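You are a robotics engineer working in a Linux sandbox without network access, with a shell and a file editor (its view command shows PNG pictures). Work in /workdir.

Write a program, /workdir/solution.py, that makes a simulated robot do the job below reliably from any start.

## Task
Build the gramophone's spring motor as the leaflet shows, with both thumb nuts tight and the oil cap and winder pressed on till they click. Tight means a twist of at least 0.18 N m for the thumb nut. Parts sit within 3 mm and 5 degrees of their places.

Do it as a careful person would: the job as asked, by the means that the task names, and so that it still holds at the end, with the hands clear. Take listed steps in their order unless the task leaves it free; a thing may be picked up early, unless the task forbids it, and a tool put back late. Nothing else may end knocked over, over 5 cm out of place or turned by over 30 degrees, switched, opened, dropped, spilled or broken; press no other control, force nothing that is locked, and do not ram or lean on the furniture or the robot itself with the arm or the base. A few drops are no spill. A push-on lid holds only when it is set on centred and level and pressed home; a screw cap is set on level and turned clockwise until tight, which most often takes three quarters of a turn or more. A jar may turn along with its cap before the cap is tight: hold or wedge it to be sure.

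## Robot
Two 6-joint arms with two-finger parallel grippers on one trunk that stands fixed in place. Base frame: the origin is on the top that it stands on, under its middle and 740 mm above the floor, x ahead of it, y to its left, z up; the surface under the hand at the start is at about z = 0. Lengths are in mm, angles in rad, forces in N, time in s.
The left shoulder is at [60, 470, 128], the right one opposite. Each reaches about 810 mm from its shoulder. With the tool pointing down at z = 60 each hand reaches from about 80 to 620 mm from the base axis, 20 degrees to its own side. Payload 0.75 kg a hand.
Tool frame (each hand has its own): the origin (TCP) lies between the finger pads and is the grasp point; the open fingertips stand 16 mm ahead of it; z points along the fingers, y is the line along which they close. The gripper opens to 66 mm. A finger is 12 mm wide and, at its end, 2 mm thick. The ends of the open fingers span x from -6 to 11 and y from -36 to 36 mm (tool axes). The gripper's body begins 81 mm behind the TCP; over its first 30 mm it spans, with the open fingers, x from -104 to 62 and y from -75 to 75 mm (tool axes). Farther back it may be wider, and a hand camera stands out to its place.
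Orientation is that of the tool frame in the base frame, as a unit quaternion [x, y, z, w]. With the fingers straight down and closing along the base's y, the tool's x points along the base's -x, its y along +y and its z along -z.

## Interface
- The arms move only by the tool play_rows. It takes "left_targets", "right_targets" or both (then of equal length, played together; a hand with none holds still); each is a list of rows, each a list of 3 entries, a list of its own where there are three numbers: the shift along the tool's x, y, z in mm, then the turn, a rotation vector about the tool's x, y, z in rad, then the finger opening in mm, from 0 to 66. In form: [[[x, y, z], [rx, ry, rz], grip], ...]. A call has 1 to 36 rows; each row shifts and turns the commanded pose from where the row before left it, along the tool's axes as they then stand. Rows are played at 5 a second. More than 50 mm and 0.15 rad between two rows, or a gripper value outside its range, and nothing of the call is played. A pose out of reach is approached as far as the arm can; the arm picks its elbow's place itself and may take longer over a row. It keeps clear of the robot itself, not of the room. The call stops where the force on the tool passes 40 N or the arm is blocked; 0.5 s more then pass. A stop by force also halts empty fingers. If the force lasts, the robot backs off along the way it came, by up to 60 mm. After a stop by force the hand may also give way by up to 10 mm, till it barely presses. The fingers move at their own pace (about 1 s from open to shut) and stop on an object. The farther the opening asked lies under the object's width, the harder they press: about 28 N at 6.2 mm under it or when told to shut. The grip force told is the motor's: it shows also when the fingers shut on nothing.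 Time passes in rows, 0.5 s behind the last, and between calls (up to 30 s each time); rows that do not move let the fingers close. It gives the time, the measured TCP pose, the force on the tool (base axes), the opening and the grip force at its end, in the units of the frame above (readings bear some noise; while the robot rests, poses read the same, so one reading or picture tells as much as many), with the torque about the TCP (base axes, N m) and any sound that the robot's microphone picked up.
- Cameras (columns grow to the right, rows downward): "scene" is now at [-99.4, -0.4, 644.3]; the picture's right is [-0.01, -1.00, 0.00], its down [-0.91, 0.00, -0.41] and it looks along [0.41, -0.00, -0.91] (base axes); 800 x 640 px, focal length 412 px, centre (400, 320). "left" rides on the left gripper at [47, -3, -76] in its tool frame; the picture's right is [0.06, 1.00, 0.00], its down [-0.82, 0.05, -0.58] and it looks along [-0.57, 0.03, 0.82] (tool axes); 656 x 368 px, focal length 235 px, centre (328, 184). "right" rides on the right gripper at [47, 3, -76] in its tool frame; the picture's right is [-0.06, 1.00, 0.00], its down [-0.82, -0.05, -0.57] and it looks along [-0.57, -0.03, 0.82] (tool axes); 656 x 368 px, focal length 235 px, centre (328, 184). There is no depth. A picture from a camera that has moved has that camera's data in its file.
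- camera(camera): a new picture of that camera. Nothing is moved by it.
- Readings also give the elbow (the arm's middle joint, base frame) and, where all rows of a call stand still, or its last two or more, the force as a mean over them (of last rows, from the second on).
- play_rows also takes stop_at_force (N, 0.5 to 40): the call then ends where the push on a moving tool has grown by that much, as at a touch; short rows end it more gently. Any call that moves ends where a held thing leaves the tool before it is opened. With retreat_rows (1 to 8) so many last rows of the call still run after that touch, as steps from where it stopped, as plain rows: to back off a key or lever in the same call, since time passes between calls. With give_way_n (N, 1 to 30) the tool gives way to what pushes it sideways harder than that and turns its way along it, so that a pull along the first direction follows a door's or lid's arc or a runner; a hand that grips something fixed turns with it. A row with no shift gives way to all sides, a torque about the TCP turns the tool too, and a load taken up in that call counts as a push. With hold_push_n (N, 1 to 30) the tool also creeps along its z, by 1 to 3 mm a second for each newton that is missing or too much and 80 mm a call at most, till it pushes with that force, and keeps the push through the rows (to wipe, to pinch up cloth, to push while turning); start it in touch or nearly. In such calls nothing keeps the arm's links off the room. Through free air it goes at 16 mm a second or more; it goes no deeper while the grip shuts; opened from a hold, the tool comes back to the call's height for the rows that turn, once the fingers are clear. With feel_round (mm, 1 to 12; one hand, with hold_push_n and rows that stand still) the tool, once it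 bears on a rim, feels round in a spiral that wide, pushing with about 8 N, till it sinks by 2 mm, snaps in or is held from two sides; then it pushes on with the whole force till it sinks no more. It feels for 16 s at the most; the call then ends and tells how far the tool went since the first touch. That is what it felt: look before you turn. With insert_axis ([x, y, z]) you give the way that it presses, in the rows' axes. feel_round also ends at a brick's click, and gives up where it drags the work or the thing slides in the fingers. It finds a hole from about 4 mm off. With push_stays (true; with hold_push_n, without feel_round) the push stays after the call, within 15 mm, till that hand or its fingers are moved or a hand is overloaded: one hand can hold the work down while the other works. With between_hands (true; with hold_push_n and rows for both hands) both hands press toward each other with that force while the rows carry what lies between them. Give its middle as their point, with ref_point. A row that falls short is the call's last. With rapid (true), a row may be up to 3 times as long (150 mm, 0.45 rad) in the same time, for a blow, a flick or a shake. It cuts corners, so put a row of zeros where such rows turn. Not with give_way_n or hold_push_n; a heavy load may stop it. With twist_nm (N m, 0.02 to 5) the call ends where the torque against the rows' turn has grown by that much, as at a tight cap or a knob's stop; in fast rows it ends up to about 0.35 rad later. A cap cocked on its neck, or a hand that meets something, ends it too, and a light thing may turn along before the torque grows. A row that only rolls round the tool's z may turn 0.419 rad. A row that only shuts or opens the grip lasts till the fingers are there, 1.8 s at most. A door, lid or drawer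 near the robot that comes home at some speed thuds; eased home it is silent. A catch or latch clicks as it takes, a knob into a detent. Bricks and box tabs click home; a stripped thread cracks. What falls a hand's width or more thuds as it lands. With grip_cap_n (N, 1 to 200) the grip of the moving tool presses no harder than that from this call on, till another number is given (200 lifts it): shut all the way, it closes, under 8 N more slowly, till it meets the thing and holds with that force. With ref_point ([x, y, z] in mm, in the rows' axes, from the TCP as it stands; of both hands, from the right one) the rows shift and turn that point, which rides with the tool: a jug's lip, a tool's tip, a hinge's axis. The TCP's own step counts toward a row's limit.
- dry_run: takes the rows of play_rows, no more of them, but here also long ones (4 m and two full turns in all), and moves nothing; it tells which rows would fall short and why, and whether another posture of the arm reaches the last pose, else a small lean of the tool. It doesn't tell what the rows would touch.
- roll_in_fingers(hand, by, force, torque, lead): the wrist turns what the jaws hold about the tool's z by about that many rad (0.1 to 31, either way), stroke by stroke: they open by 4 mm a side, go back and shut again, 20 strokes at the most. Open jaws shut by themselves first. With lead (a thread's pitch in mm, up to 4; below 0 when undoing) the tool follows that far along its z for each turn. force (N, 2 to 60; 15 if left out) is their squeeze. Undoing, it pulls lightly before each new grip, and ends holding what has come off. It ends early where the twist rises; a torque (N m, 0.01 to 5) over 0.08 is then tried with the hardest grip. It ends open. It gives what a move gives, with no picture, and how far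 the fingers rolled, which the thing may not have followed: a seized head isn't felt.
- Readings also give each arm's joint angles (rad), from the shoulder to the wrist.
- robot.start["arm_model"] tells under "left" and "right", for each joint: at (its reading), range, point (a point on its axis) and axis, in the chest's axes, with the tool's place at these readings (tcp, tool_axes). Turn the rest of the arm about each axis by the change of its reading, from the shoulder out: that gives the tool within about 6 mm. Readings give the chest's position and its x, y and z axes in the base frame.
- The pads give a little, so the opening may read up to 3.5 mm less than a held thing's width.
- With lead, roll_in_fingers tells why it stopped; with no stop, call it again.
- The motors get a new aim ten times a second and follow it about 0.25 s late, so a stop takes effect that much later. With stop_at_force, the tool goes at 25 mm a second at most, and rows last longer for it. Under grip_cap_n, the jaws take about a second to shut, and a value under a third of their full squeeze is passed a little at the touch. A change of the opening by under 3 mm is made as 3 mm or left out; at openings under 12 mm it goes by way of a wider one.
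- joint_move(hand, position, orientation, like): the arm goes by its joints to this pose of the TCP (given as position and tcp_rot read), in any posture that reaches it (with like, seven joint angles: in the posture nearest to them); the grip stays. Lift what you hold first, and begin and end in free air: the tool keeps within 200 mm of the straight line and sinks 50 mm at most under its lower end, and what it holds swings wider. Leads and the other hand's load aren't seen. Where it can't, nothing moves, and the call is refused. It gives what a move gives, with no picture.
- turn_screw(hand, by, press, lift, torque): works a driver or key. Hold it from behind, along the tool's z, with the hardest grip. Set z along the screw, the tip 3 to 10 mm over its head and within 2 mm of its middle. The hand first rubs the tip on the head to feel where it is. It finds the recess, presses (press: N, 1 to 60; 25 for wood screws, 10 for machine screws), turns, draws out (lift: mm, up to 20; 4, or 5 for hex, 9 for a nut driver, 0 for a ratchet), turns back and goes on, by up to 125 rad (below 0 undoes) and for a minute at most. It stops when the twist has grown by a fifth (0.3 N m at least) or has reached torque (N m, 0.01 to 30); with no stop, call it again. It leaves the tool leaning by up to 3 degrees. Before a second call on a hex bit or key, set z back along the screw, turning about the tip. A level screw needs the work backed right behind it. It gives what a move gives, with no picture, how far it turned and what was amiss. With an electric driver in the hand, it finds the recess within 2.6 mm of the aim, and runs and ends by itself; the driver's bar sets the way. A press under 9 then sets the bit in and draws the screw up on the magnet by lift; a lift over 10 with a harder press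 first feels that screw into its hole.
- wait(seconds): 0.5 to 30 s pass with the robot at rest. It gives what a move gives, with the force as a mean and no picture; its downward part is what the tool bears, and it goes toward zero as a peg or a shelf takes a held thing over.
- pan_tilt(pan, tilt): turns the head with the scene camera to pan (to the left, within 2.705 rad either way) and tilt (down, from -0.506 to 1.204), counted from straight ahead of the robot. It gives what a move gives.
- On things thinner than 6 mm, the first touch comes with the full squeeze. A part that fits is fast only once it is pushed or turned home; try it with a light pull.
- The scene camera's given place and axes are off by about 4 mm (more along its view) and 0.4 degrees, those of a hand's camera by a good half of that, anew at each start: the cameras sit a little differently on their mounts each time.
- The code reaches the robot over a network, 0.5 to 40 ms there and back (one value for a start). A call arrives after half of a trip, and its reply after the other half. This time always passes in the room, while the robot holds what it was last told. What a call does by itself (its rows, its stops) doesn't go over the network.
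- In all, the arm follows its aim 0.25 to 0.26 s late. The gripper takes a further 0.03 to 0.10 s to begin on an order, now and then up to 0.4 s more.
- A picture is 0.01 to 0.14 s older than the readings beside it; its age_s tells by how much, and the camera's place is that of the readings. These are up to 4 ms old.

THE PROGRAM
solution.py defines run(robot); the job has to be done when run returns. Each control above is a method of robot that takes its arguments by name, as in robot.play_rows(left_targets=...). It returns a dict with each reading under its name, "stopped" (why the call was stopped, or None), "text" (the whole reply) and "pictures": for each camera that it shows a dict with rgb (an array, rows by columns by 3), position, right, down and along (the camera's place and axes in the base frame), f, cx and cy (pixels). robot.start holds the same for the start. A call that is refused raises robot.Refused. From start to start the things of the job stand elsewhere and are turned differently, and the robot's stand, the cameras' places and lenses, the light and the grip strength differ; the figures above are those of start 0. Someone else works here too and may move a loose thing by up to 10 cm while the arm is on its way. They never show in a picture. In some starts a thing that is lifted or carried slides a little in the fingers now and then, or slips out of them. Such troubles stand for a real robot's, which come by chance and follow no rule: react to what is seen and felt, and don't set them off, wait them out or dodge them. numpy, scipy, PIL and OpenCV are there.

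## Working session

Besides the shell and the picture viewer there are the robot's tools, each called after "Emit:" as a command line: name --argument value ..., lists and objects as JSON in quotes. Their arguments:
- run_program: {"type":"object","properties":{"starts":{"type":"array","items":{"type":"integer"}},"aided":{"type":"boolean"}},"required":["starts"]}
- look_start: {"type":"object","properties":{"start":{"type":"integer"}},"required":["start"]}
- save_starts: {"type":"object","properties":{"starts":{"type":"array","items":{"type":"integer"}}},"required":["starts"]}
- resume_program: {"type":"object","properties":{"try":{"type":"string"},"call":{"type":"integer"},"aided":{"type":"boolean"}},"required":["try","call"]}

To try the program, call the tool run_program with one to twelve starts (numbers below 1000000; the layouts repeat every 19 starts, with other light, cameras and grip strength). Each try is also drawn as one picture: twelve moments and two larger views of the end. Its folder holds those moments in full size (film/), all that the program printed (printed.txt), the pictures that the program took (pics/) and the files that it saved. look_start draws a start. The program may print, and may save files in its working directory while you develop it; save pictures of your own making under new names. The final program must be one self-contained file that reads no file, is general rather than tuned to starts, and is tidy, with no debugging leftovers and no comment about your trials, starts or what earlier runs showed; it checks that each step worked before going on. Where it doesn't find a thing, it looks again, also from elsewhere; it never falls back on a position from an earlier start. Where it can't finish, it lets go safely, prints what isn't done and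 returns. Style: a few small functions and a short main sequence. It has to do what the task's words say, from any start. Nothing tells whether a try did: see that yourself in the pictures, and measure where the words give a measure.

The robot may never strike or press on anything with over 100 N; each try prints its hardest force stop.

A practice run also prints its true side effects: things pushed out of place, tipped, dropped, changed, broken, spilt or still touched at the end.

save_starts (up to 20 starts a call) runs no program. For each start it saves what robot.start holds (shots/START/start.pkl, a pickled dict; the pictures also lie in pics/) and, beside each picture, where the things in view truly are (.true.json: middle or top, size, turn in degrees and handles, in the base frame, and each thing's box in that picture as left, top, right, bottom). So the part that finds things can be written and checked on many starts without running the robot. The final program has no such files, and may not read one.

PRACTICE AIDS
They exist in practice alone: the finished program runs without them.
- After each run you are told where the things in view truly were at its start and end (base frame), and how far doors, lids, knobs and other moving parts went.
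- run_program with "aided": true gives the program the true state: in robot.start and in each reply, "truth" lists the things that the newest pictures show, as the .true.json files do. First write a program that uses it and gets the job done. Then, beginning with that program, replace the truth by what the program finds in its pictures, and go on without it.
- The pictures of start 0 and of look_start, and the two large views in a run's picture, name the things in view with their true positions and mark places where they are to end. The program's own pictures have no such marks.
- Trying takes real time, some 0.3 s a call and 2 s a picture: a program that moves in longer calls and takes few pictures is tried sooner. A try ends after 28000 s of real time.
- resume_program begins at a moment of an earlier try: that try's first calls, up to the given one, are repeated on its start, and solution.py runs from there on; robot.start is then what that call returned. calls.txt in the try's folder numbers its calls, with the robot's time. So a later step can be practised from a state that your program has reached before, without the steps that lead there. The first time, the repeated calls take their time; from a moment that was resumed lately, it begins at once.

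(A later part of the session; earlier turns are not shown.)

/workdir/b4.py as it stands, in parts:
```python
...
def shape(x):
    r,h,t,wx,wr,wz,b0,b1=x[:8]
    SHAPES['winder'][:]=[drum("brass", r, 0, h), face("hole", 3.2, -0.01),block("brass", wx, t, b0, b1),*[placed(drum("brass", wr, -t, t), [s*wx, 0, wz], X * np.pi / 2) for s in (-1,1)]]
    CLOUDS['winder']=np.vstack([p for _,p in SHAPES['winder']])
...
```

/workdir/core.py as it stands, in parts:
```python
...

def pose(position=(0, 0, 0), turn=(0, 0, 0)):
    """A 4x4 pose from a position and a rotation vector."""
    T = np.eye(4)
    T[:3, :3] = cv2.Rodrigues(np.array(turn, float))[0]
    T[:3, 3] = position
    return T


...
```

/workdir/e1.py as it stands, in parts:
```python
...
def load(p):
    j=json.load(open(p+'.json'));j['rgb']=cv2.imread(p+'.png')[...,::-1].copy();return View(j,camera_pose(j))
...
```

```bash
cd /workdir; ls runs/041_start156 runs/041_start156/film; ls runs/041_start156/pics | tail -12; cat rep.py
```

```text
runs/041_start156:
calls.txt
film
film.png
pics
printed.txt
solution.py

runs/041_start156/film:
00_0s.png
01_63s.png
02_107s.png
03_234s.png
04_340s.png
05_501s.png
06_582s.png
07_710s.png
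08_832s.png
09_1036s.png
10_1158s.png
11_1251s.png
969_scene.json
969_scene.png
974_right.json
974_right.png
976_right.json
976_right.png
982_right.json
982_right.png
990_right.json
990_right.png
999_right.json
999_right.png
import sys,re,glob
for run in sorted(glob.glob(f'runs/{sys.argv[1]}_*')):
    L=[re.sub(' +',' ',l) for l in open(run+'/log.txt').read().split('\n')]
    out=[];step=''
    tw=[];odd=[];off=[0,0,0]
    for i,l in enumerate(L):
        if l.startswith('====='): step=l[6:].rsplit(' ',1)[0]
        if l.startswith(' twist'): tw.append('/'.join(l.split()[1:3]))
        if l.startswith('calib'): out.append('calib '+l.split('] ')[1].split()[0]); bx,by=map(float,l.split('[')[2].split()[:2]); off=[bx-200,by-round(by/50)*50,0]
        if l.startswith('HEARD'): out.append(l[6:]+':'+step[:6])
        if l.startswith('in hand'):
            m=re.search(r'\(\[(.*)\], (\d+)\)',l)
            if m:
                v=[float(x)+o for x,o in zip(m[1].split(','),off)]
                if max(map(abs,v[:2]))>3.5 or abs(v[2])>3.5 or int(m[2])>3: odd.append(f'{step}: {l}')
        if l.startswith(('SETBACK','NO ROOM','BED MOVED','sync refused','Traceback')): odd.append(f'{step} L{i}: {l[:90]}')
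    print(run,'twist',tw,out,'relays',sum(l.startswith('set aside') for l in L),'peers',sum(l.startswith('peer') for l in L),'felt',sum(l.startswith('felt') for l in L),'gaveup',sum(l.startswith('settle gave') for l in L))
    for o in odd: print('    ',o)
```

View /workdir/runs/041_start156/film.png

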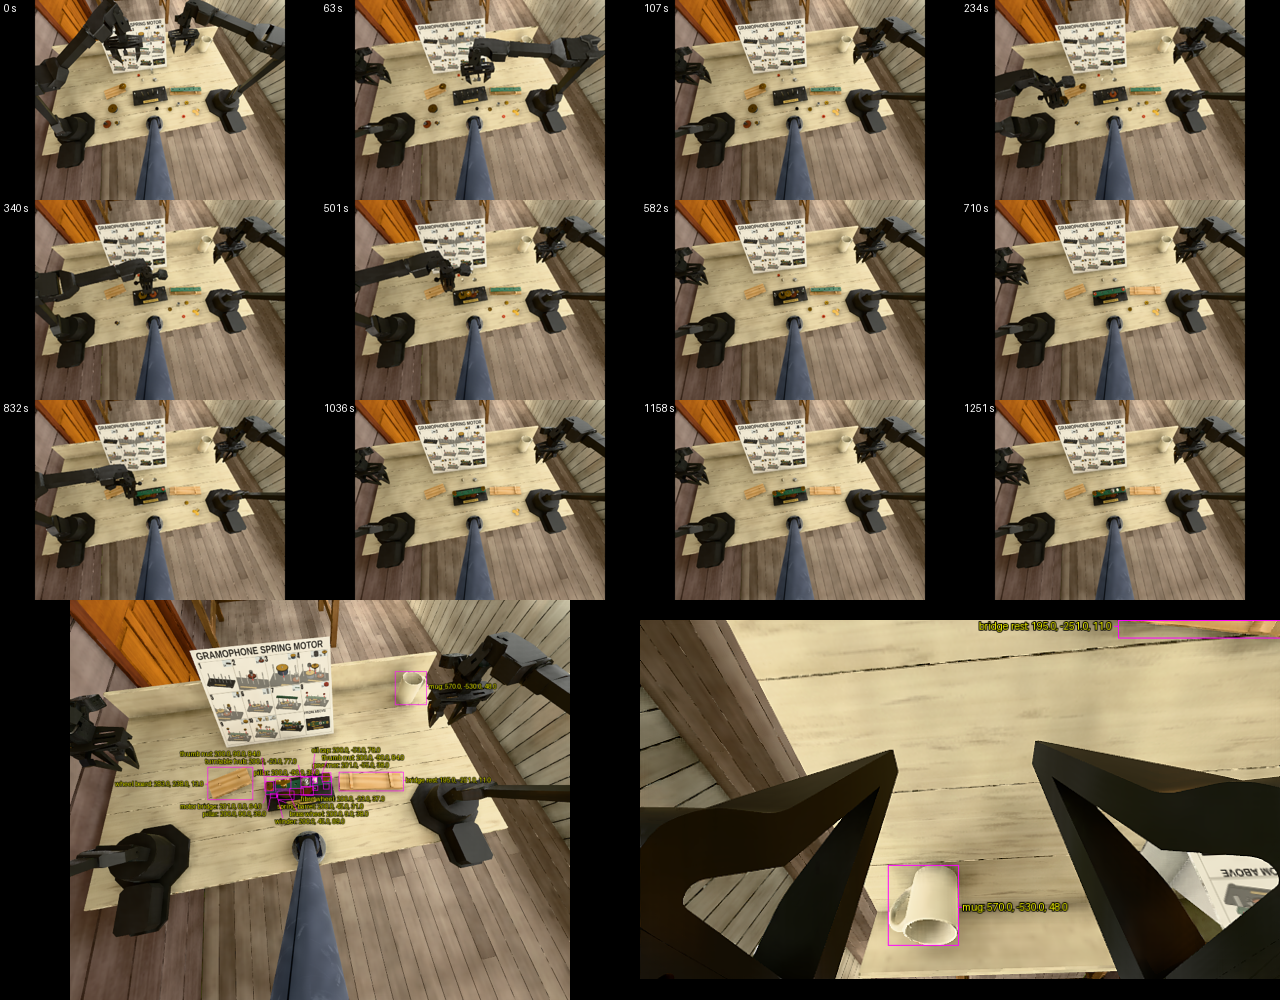

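```bash
cd /workdir && cat > g2.py <<'E'
import sys,glob,json,cv2,numpy as np
out=[]
for run in sorted(glob.glob(f'runs/{sys.argv[1]}_*')):
    f=sorted(glob.glob(run+'/film/*.png'))[-1];im=cv2.imread(f)
    js=sorted(glob.glob(run+'/pics/*_scene.json'),key=lambda p:int(p.split('/')[-1].split('_')[0]))[-1];c=json.load(open(js))
    s=int(run.split('start')[1])%19;y={2:100,6:50,12:50,13:-100}.get(s,0)
    if len(out)==0: print(im.shape,c.keys())
    c=c.get('camera_data',c)
    p=np.array([200,y,55])-c['position'];k=im.shape[1]/800
    u=(p@c['right']/(p@c['along'])*c['f']+c['cx'])*k;v=(p@c['down']/(p@c['along'])*c['f']+c['cy'])*k
    t=cv2.getRectSubPix(im,(int(170*k),int(96*k)),(float(u),float(v)));t=cv2.resize(t,(510,288),interpolation=cv2.INTER_CUBIC)
    cv2.putText(t,run[-3:],(4,16),0,.6,(0,255,255),2);out.append(t)
while len(out)%3: out.append(out[0]*0)
cv2.imwrite('w/m.png',np.vstack([np.hstack(out[i:i+3]) for i in range(0,len(out),3)]))
E
python3 g2.py 041
```

```text
(400, 640, 3) dict_keys(['position', 'right', 'down', 'along', 'f', 'cx', 'cy', 'age_s'])
```

View /workdir/w/m.png

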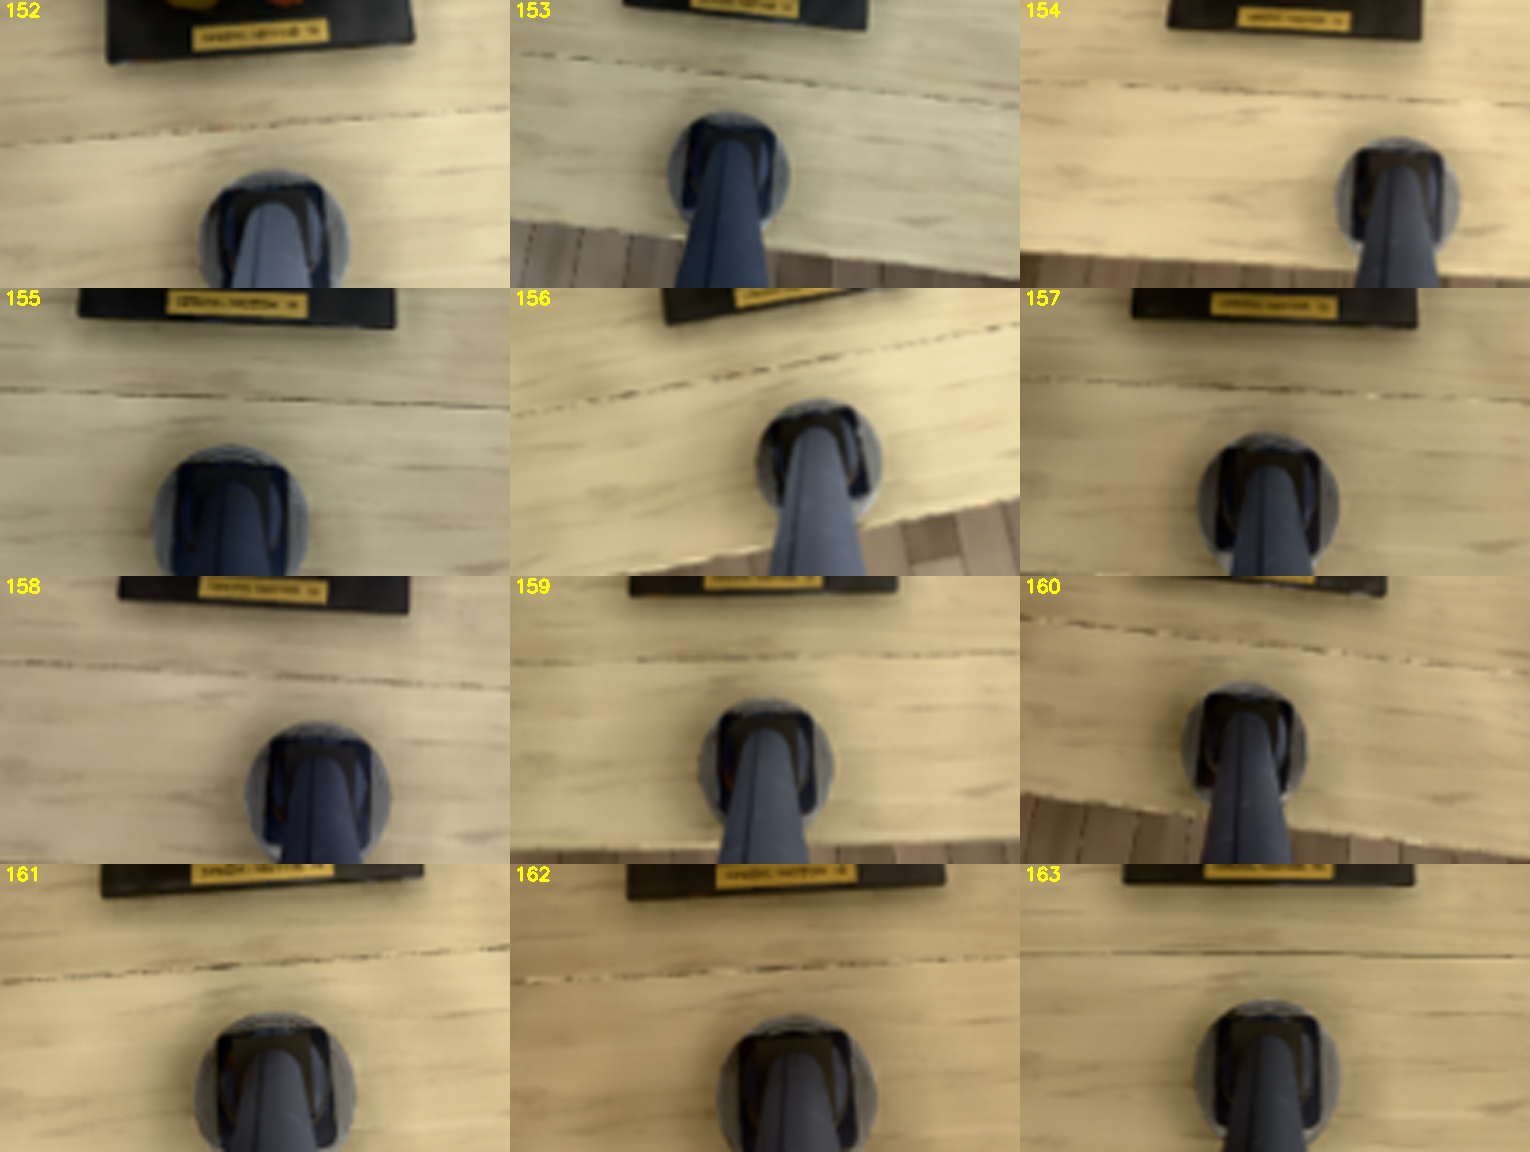

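```bash
cd /workdir && cat > g2.py <<'E'
import sys,glob,json,cv2,numpy as np
out=[]
for run in sorted(glob.glob(f'runs/{sys.argv[1]}_*')):
    fs=sorted([p for p in glob.glob(run+'/pics/*.png') if 'scene' not in p],key=lambda p:int(p.split('/')[-1].split('_')[0]))
    t=cv2.imread(fs[-1])[0:330,130:530]
    t=np.uint8(255*(t/255.)**0.7)
    cv2.putText(t,run[-3:],(4,16),0,.6,(0,255,255),2);out.append(t)
while len(out)%4: out.append(out[0]*0)
cv2.imwrite('w/m.png',np.vstack([np.hstack(out[i:i+4]) for i in range(0,len(out),4)]))
E
python3 g2.py 041
```

```text
(no output)
```

View /workdir/w/m.png

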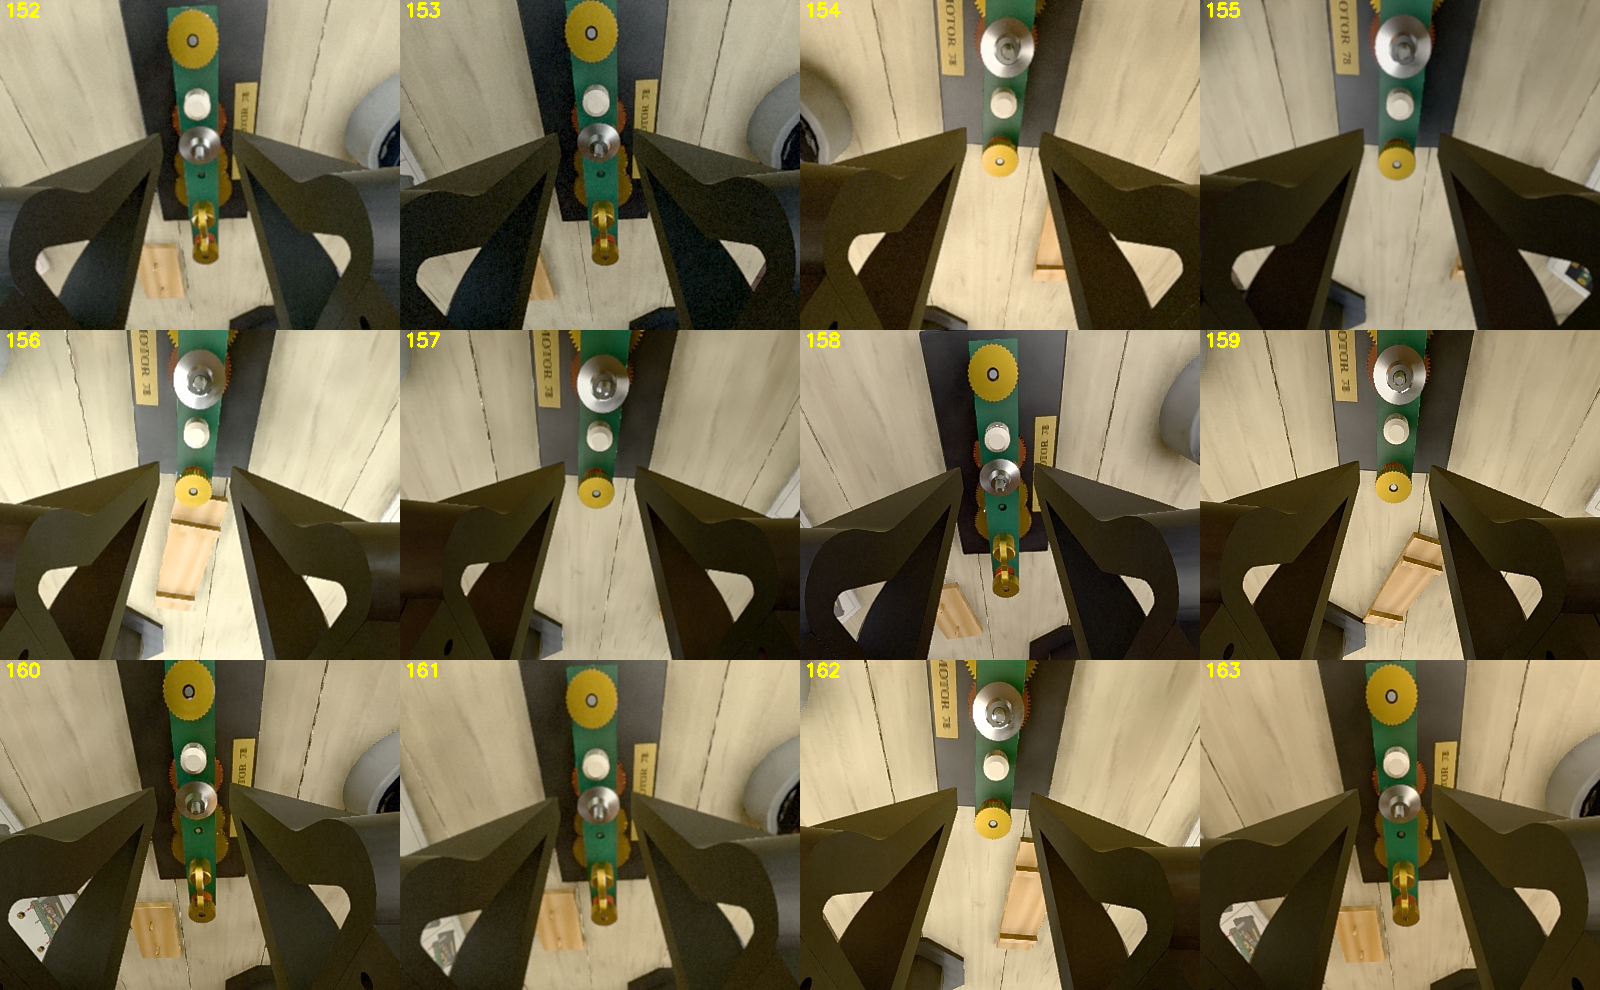

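```bash
cd /workdir && cat > g3.py <<'E'
import sys,glob,json,cv2,numpy as np
out=[]
for run in sorted(glob.glob(f'runs/{sys.argv[1]}_*')):
    js=sorted(glob.glob(run+'/pics/*_scene.json'),key=lambda p:int(p.split('/')[-1].split('_')[0]))[-1];c=json.load(open(js));im=cv2.imread(js[:-4]+'png')
    s=int(run.split('start')[1])%19;y={2:100,6:50,12:50,13:-100}.get(s,0)
    p=np.array([200,y,55])-c['position']
    u=(p@c['right']/(p@c['along'])*c['f']+c['cx']);v=(p@c['down']/(p@c['along'])*c['f']+c['cy'])
    t=cv2.getRectSubPix(im,(170,80),(float(u),float(v)));t=cv2.resize(t,(510,240),interpolation=cv2.INTER_CUBIC);t=np.uint8(255*(t/255.)**0.65)
    cv2.putText(t,run[-3:],(4,16),0,.6,(0,0,255),2);out.append(t)
while len(out)%3: out.append(out[0]*0)
cv2.imwrite('w/m.png',np.vstack([np.hstack(out[i:i+3]) for i in range(0,len(out),3)]))
E
python3 g3.py 041
```

```text
(no output)
```

View /workdir/w/m.png

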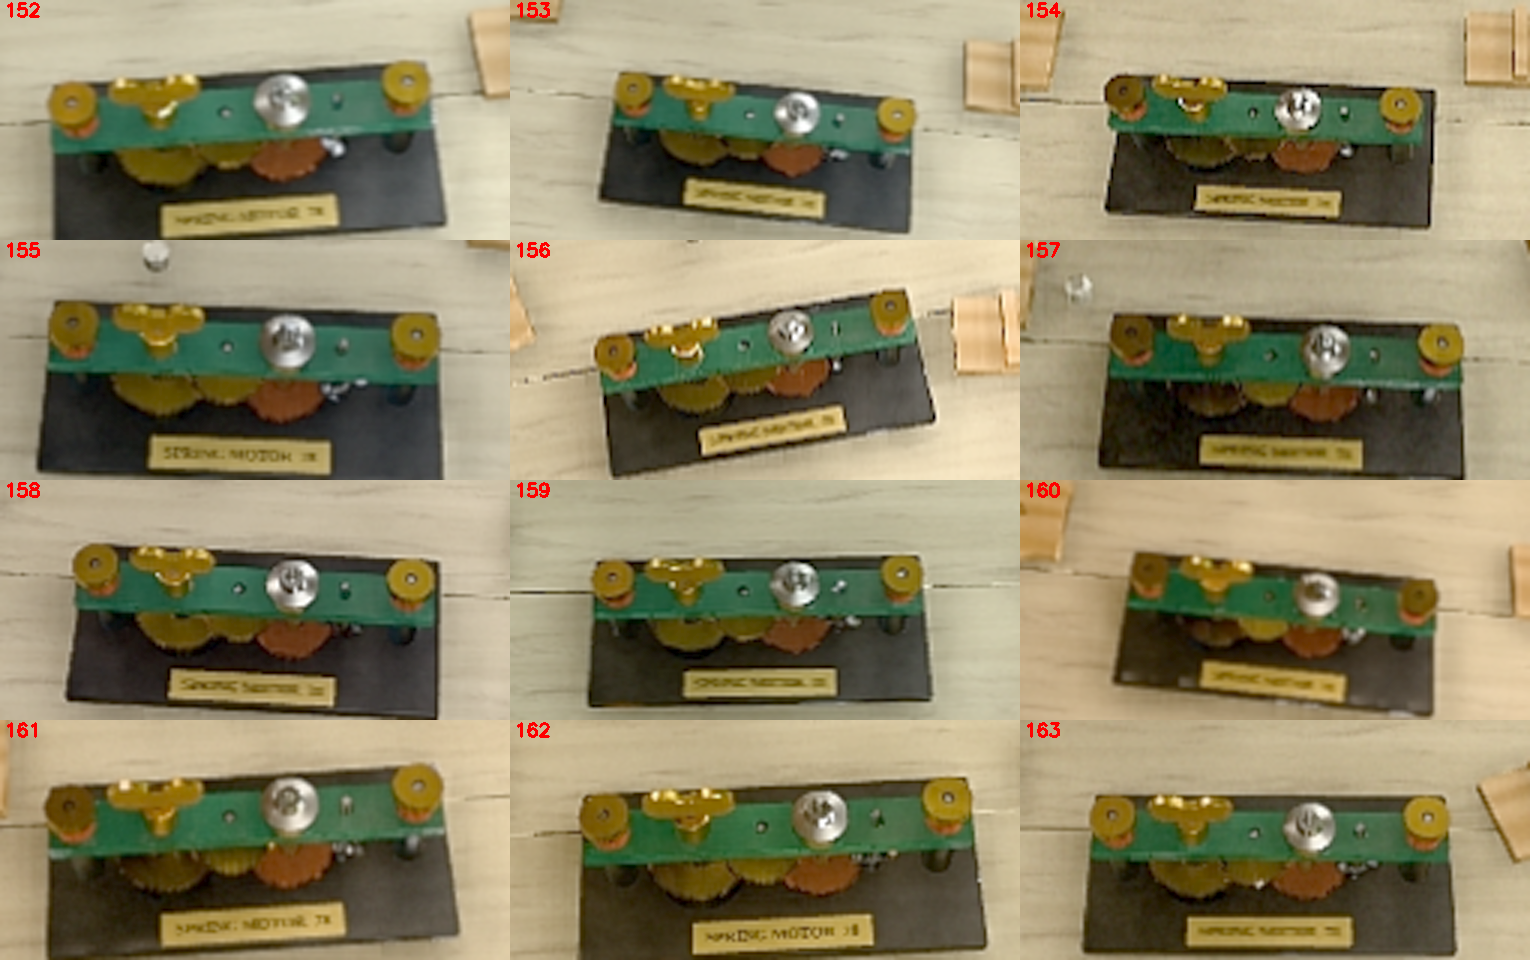

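```bash
cd /workdir && cmp solution.py final_v4.py && ls runs/041_start155/film runs/041_start155/pics && tail -130 runs/041_start155/calls.txt | awk '{printf "%s:%s:%s ", $1,$2,substr($4,1,4)}'
```

```text
runs/041_start155/film:
00_0s.png
01_44s.png
02_90s.png
03_173s.png
04_256s.png
05_372s.png
06_539s.png
07_622s.png
08_731s.png
09_879s.png
10_1046s.png
11_1160s.png

runs/041_start155/pics:
000_left.json
000_left.png
000_right.json
000_right.png
000_scene.json
000_scene.png
007_left.json
007_left.png
013_right.json
013_right.png
014_scene.json
014_scene.png
020_left.json
020_left.png
028_left.json
028_left.png
036_left.json
036_left.png
044_left.json
044_left.png
052_left.json
052_left.png
060_left.json
060_left.png
068_left.json
068_left.png
081_right.json
081_right.png
089_right.json
089_right.png
097_right.json
097_right.png
105_right.json
105_right.png
113_right.json
113_right.png
121_right.json
121_right.png
129_right.json
129_right.png
137_scene.json
137_scene.png
143_left.json
143_left.png
146_left.json
146_left.png
148_left.json
148_left.png
157_left.json
157_left.png
164_left.json
164_left.png
171_left.json
171_left.png
177_scene.json
177_scene.png
183_left.json
183_left.png
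185_left.json
185_left.png
188_left.json
188_left.png
197_left.json
197_left.png
204_left.json
204_left.png
212_left.json
212_left.png
218_scene.json
218_scene.png
224_left.json
224_left.png
226_left.json
226_left.png
236_left.json
236_left.png
244_left.json
244_left.png
250_left.json
250_left.png
257_left.json
257_left.png
262_scene.json
262_scene.png
268_left.json
268_left.png
270_left.json
270_left.png
276_left.json
276_left.png
285_left.json
285_left.png
290_left.json
290_left.png
297_left.json
297_left.png
303_scene.json
303_scene.png
308_left.json
308_left.png
311_left.json
311_left.png
313_left.json
313_left.png
327_right.json
327_right.png
330_right.json
330_right.png
333_right.json
333_right.png
345_right.json
345_right.png
360_right.json
360_right.png
369_right.json
369_right.png
374_scene.json
374_scene.png
379_left.json
379_left.png
381_left.json
381_left.png
383_left.json
383_left.png
392_left.json
392_left.png
395_left.json
395_left.png
403_left.json
403_left.png
408_scene.json
408_scene.png
413_right.json
413_right.png
415_right.json
415_right.png
418_right.json
418_right.png
426_right.json
426_right.png
430_right.json
430_right.png
438_right.json
438_right.png
443_scene.json
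443_scene.png
448_right.json
448_right.png
450_right.json
450_right.png
452_right.json
452_right.png
460_right.json
460_right.png
467_right.json
467_right.png
475_right.json
475_right.png
480_scene.json
480_scene.png
485_right.json
485_right.png
487_right.json
487_right.png
492_right.json
492_right.png
511_scene.json
511_scene.png
516_left.json
516_left.png
518_left.json
518_left.png
525_left.json
525_left.png
533_left.json
533_left.png
539_left.json
539_left.png
545_left.json
545_left.png
550_scene.json
550_scene.png
555_right.json
555_right.png
557_right.json
557_right.png
563_right.json
563_right.png
571_right.json
571_right.png
574_right.json
574_right.png
580_right.json
580_right.png
586_scene.json
586_scene.png
591_left.json
591_left.png
593_left.json
593_left.png
598_left.json
598_left.png
606_left.json
606_left.png
611_left.json
611_left.png
615_left.json
615_left.png
680_scene.json
680_scene.png
685_right.json
685_right.png
687_right.json
687_right.png
695_right.json
695_right.png
703_right.json
703_right.png
706_right.json
706_right.png
710_right.json
710_right.png
768_scene.json
768_scene.png
773_right.json
773_right.png
775_right.json
775_right.png
777_right.json
777_right.png
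791_left.json
791_left.png
793_left.json
793_left.png
797_left.json
797_left.png
810_left.json
810_left.png
814_left.json
814_left.png
823_left.json
823_left.png
828_scene.json
828_scene.png
833_left.json
833_left.png
835_left.json
835_left.png
842_left.json
842_left.png
850_left.json
850_left.png
888_scene.json
888_scene.png
893_left.json
893_left.png
894_left.json
894_left.png
907_scene.json
907_scene.png
912_left.json
912_left.png
914_left.json
914_left.png
919_left.json
919_left.png
927_left.json
927_left.png
934_left.json
934_left.png
940_left.json
940_left.png
945_scene.json
945_scene.png
950_left.json
950_left.png
952_left.json
952_left.png
954_left.json
954_left.png
962_left.json
962_left.png
965_left.json
965_left.png
973_left.json
973_left.png
807:1020.3:play 808:1021.2:play 809:1021.9:play 810:1022.7:play 811:1023.4:play 812:1024.2:play 813:1025.0:play 814:1025.7:play 815:1027.1:play 816:1036.6:play 817:1037.4:join 818:1038.1:join 819:1039.1:play 820:1039.8:play 821:1040.5:play 822:1041.3:join 823:1042.2:play 824:1043.0:play 825:1043.3:dry_ 826:1045.1:play 827:1045.8:join 828:1047.2:play 829:1047.9:play 830:1049.3:play 831:1050.0:join 832:1051.0:play 833:1051.9:play 834:1053.4:play 835:1053.4:dry_ 836:1057.6:play 837:1058.3:join 838:1059.2:play 839:1059.2:came 840:1060.4:dry_ 841:1064.9:play 842:1065.7:join 843:1066.4:play 844:1066.4:came 845:1066.5:came 846:1067.5:join 847:1068.4:play 848:1069.4:play 849:1070.1:play 850:1070.2:dry_ 851:1074.3:play 852:1075.1:join 853:1075.8:play 854:1076.5:join 855:1077.5:play 856:1078.2:play 857:1079.0:play 858:1079.0:came 859:1080.4:dry_ 860:1084.5:play 861:1085.3:join 862:1086.4:play 863:1086.5:came 864:1087.9:play 865:1087.9:came 866:1089.2:play 867:1091.4:play 868:1092.1:join 869:1092.9:play 870:1092.9:came 871:1094.2:play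 872:1095.4:play 873:1096.7:play 874:1096.8:dry_ 875:1099.0:play 876:1099.7:join 877:1100.4:play 878:1100.5:came 879:1101.6:play 880:1102.6:play 881:1103.3:play 882:1104.0:play 883:1104.8:play 884:1106.1:play 885:1106.2:came 886:1107.5:play 887:1108.3:join 888:1109.2:play 889:1110.2:play 890:1111.2:play 891:1111.2:came 892:1111.5:dry_ 893:1115.6:play 894:1116.4:join 895:1117.1:play 896:1117.1:came 897:1118.3:dry_ 898:1122.1:play 899:1122.8:join 900:1124.1:play 901:1124.2:came 902:1125.5:play 903:1125.6:came 904:1127.1:play 905:1127.1:came 906:1128.5:play 907:1129.6:play 908:1131.0:play 909:1131.0:dry_ 910:1134.2:play 911:1134.9:join 912:1135.9:play 913:1135.9:came 914:1137.0:play 915:1138.2:play 916:1138.2:came 917:1139.3:play 918:1140.1:join 919:1143.0:play 920:1143.8:join 921:1144.8:play 922:1146.0:play 923:1146.9:play 924:1147.0:came 925:1147.9:join 926:1148.9:play 927:1149.6:play 928:1150.4:play 929:1150.4:dry_ 930:1155.0:play 931:1155.7:join 932:1156.5:play 933:1157.2:join 934:1158.5:play 935:1159.2:play 936:1159.9:play 
```

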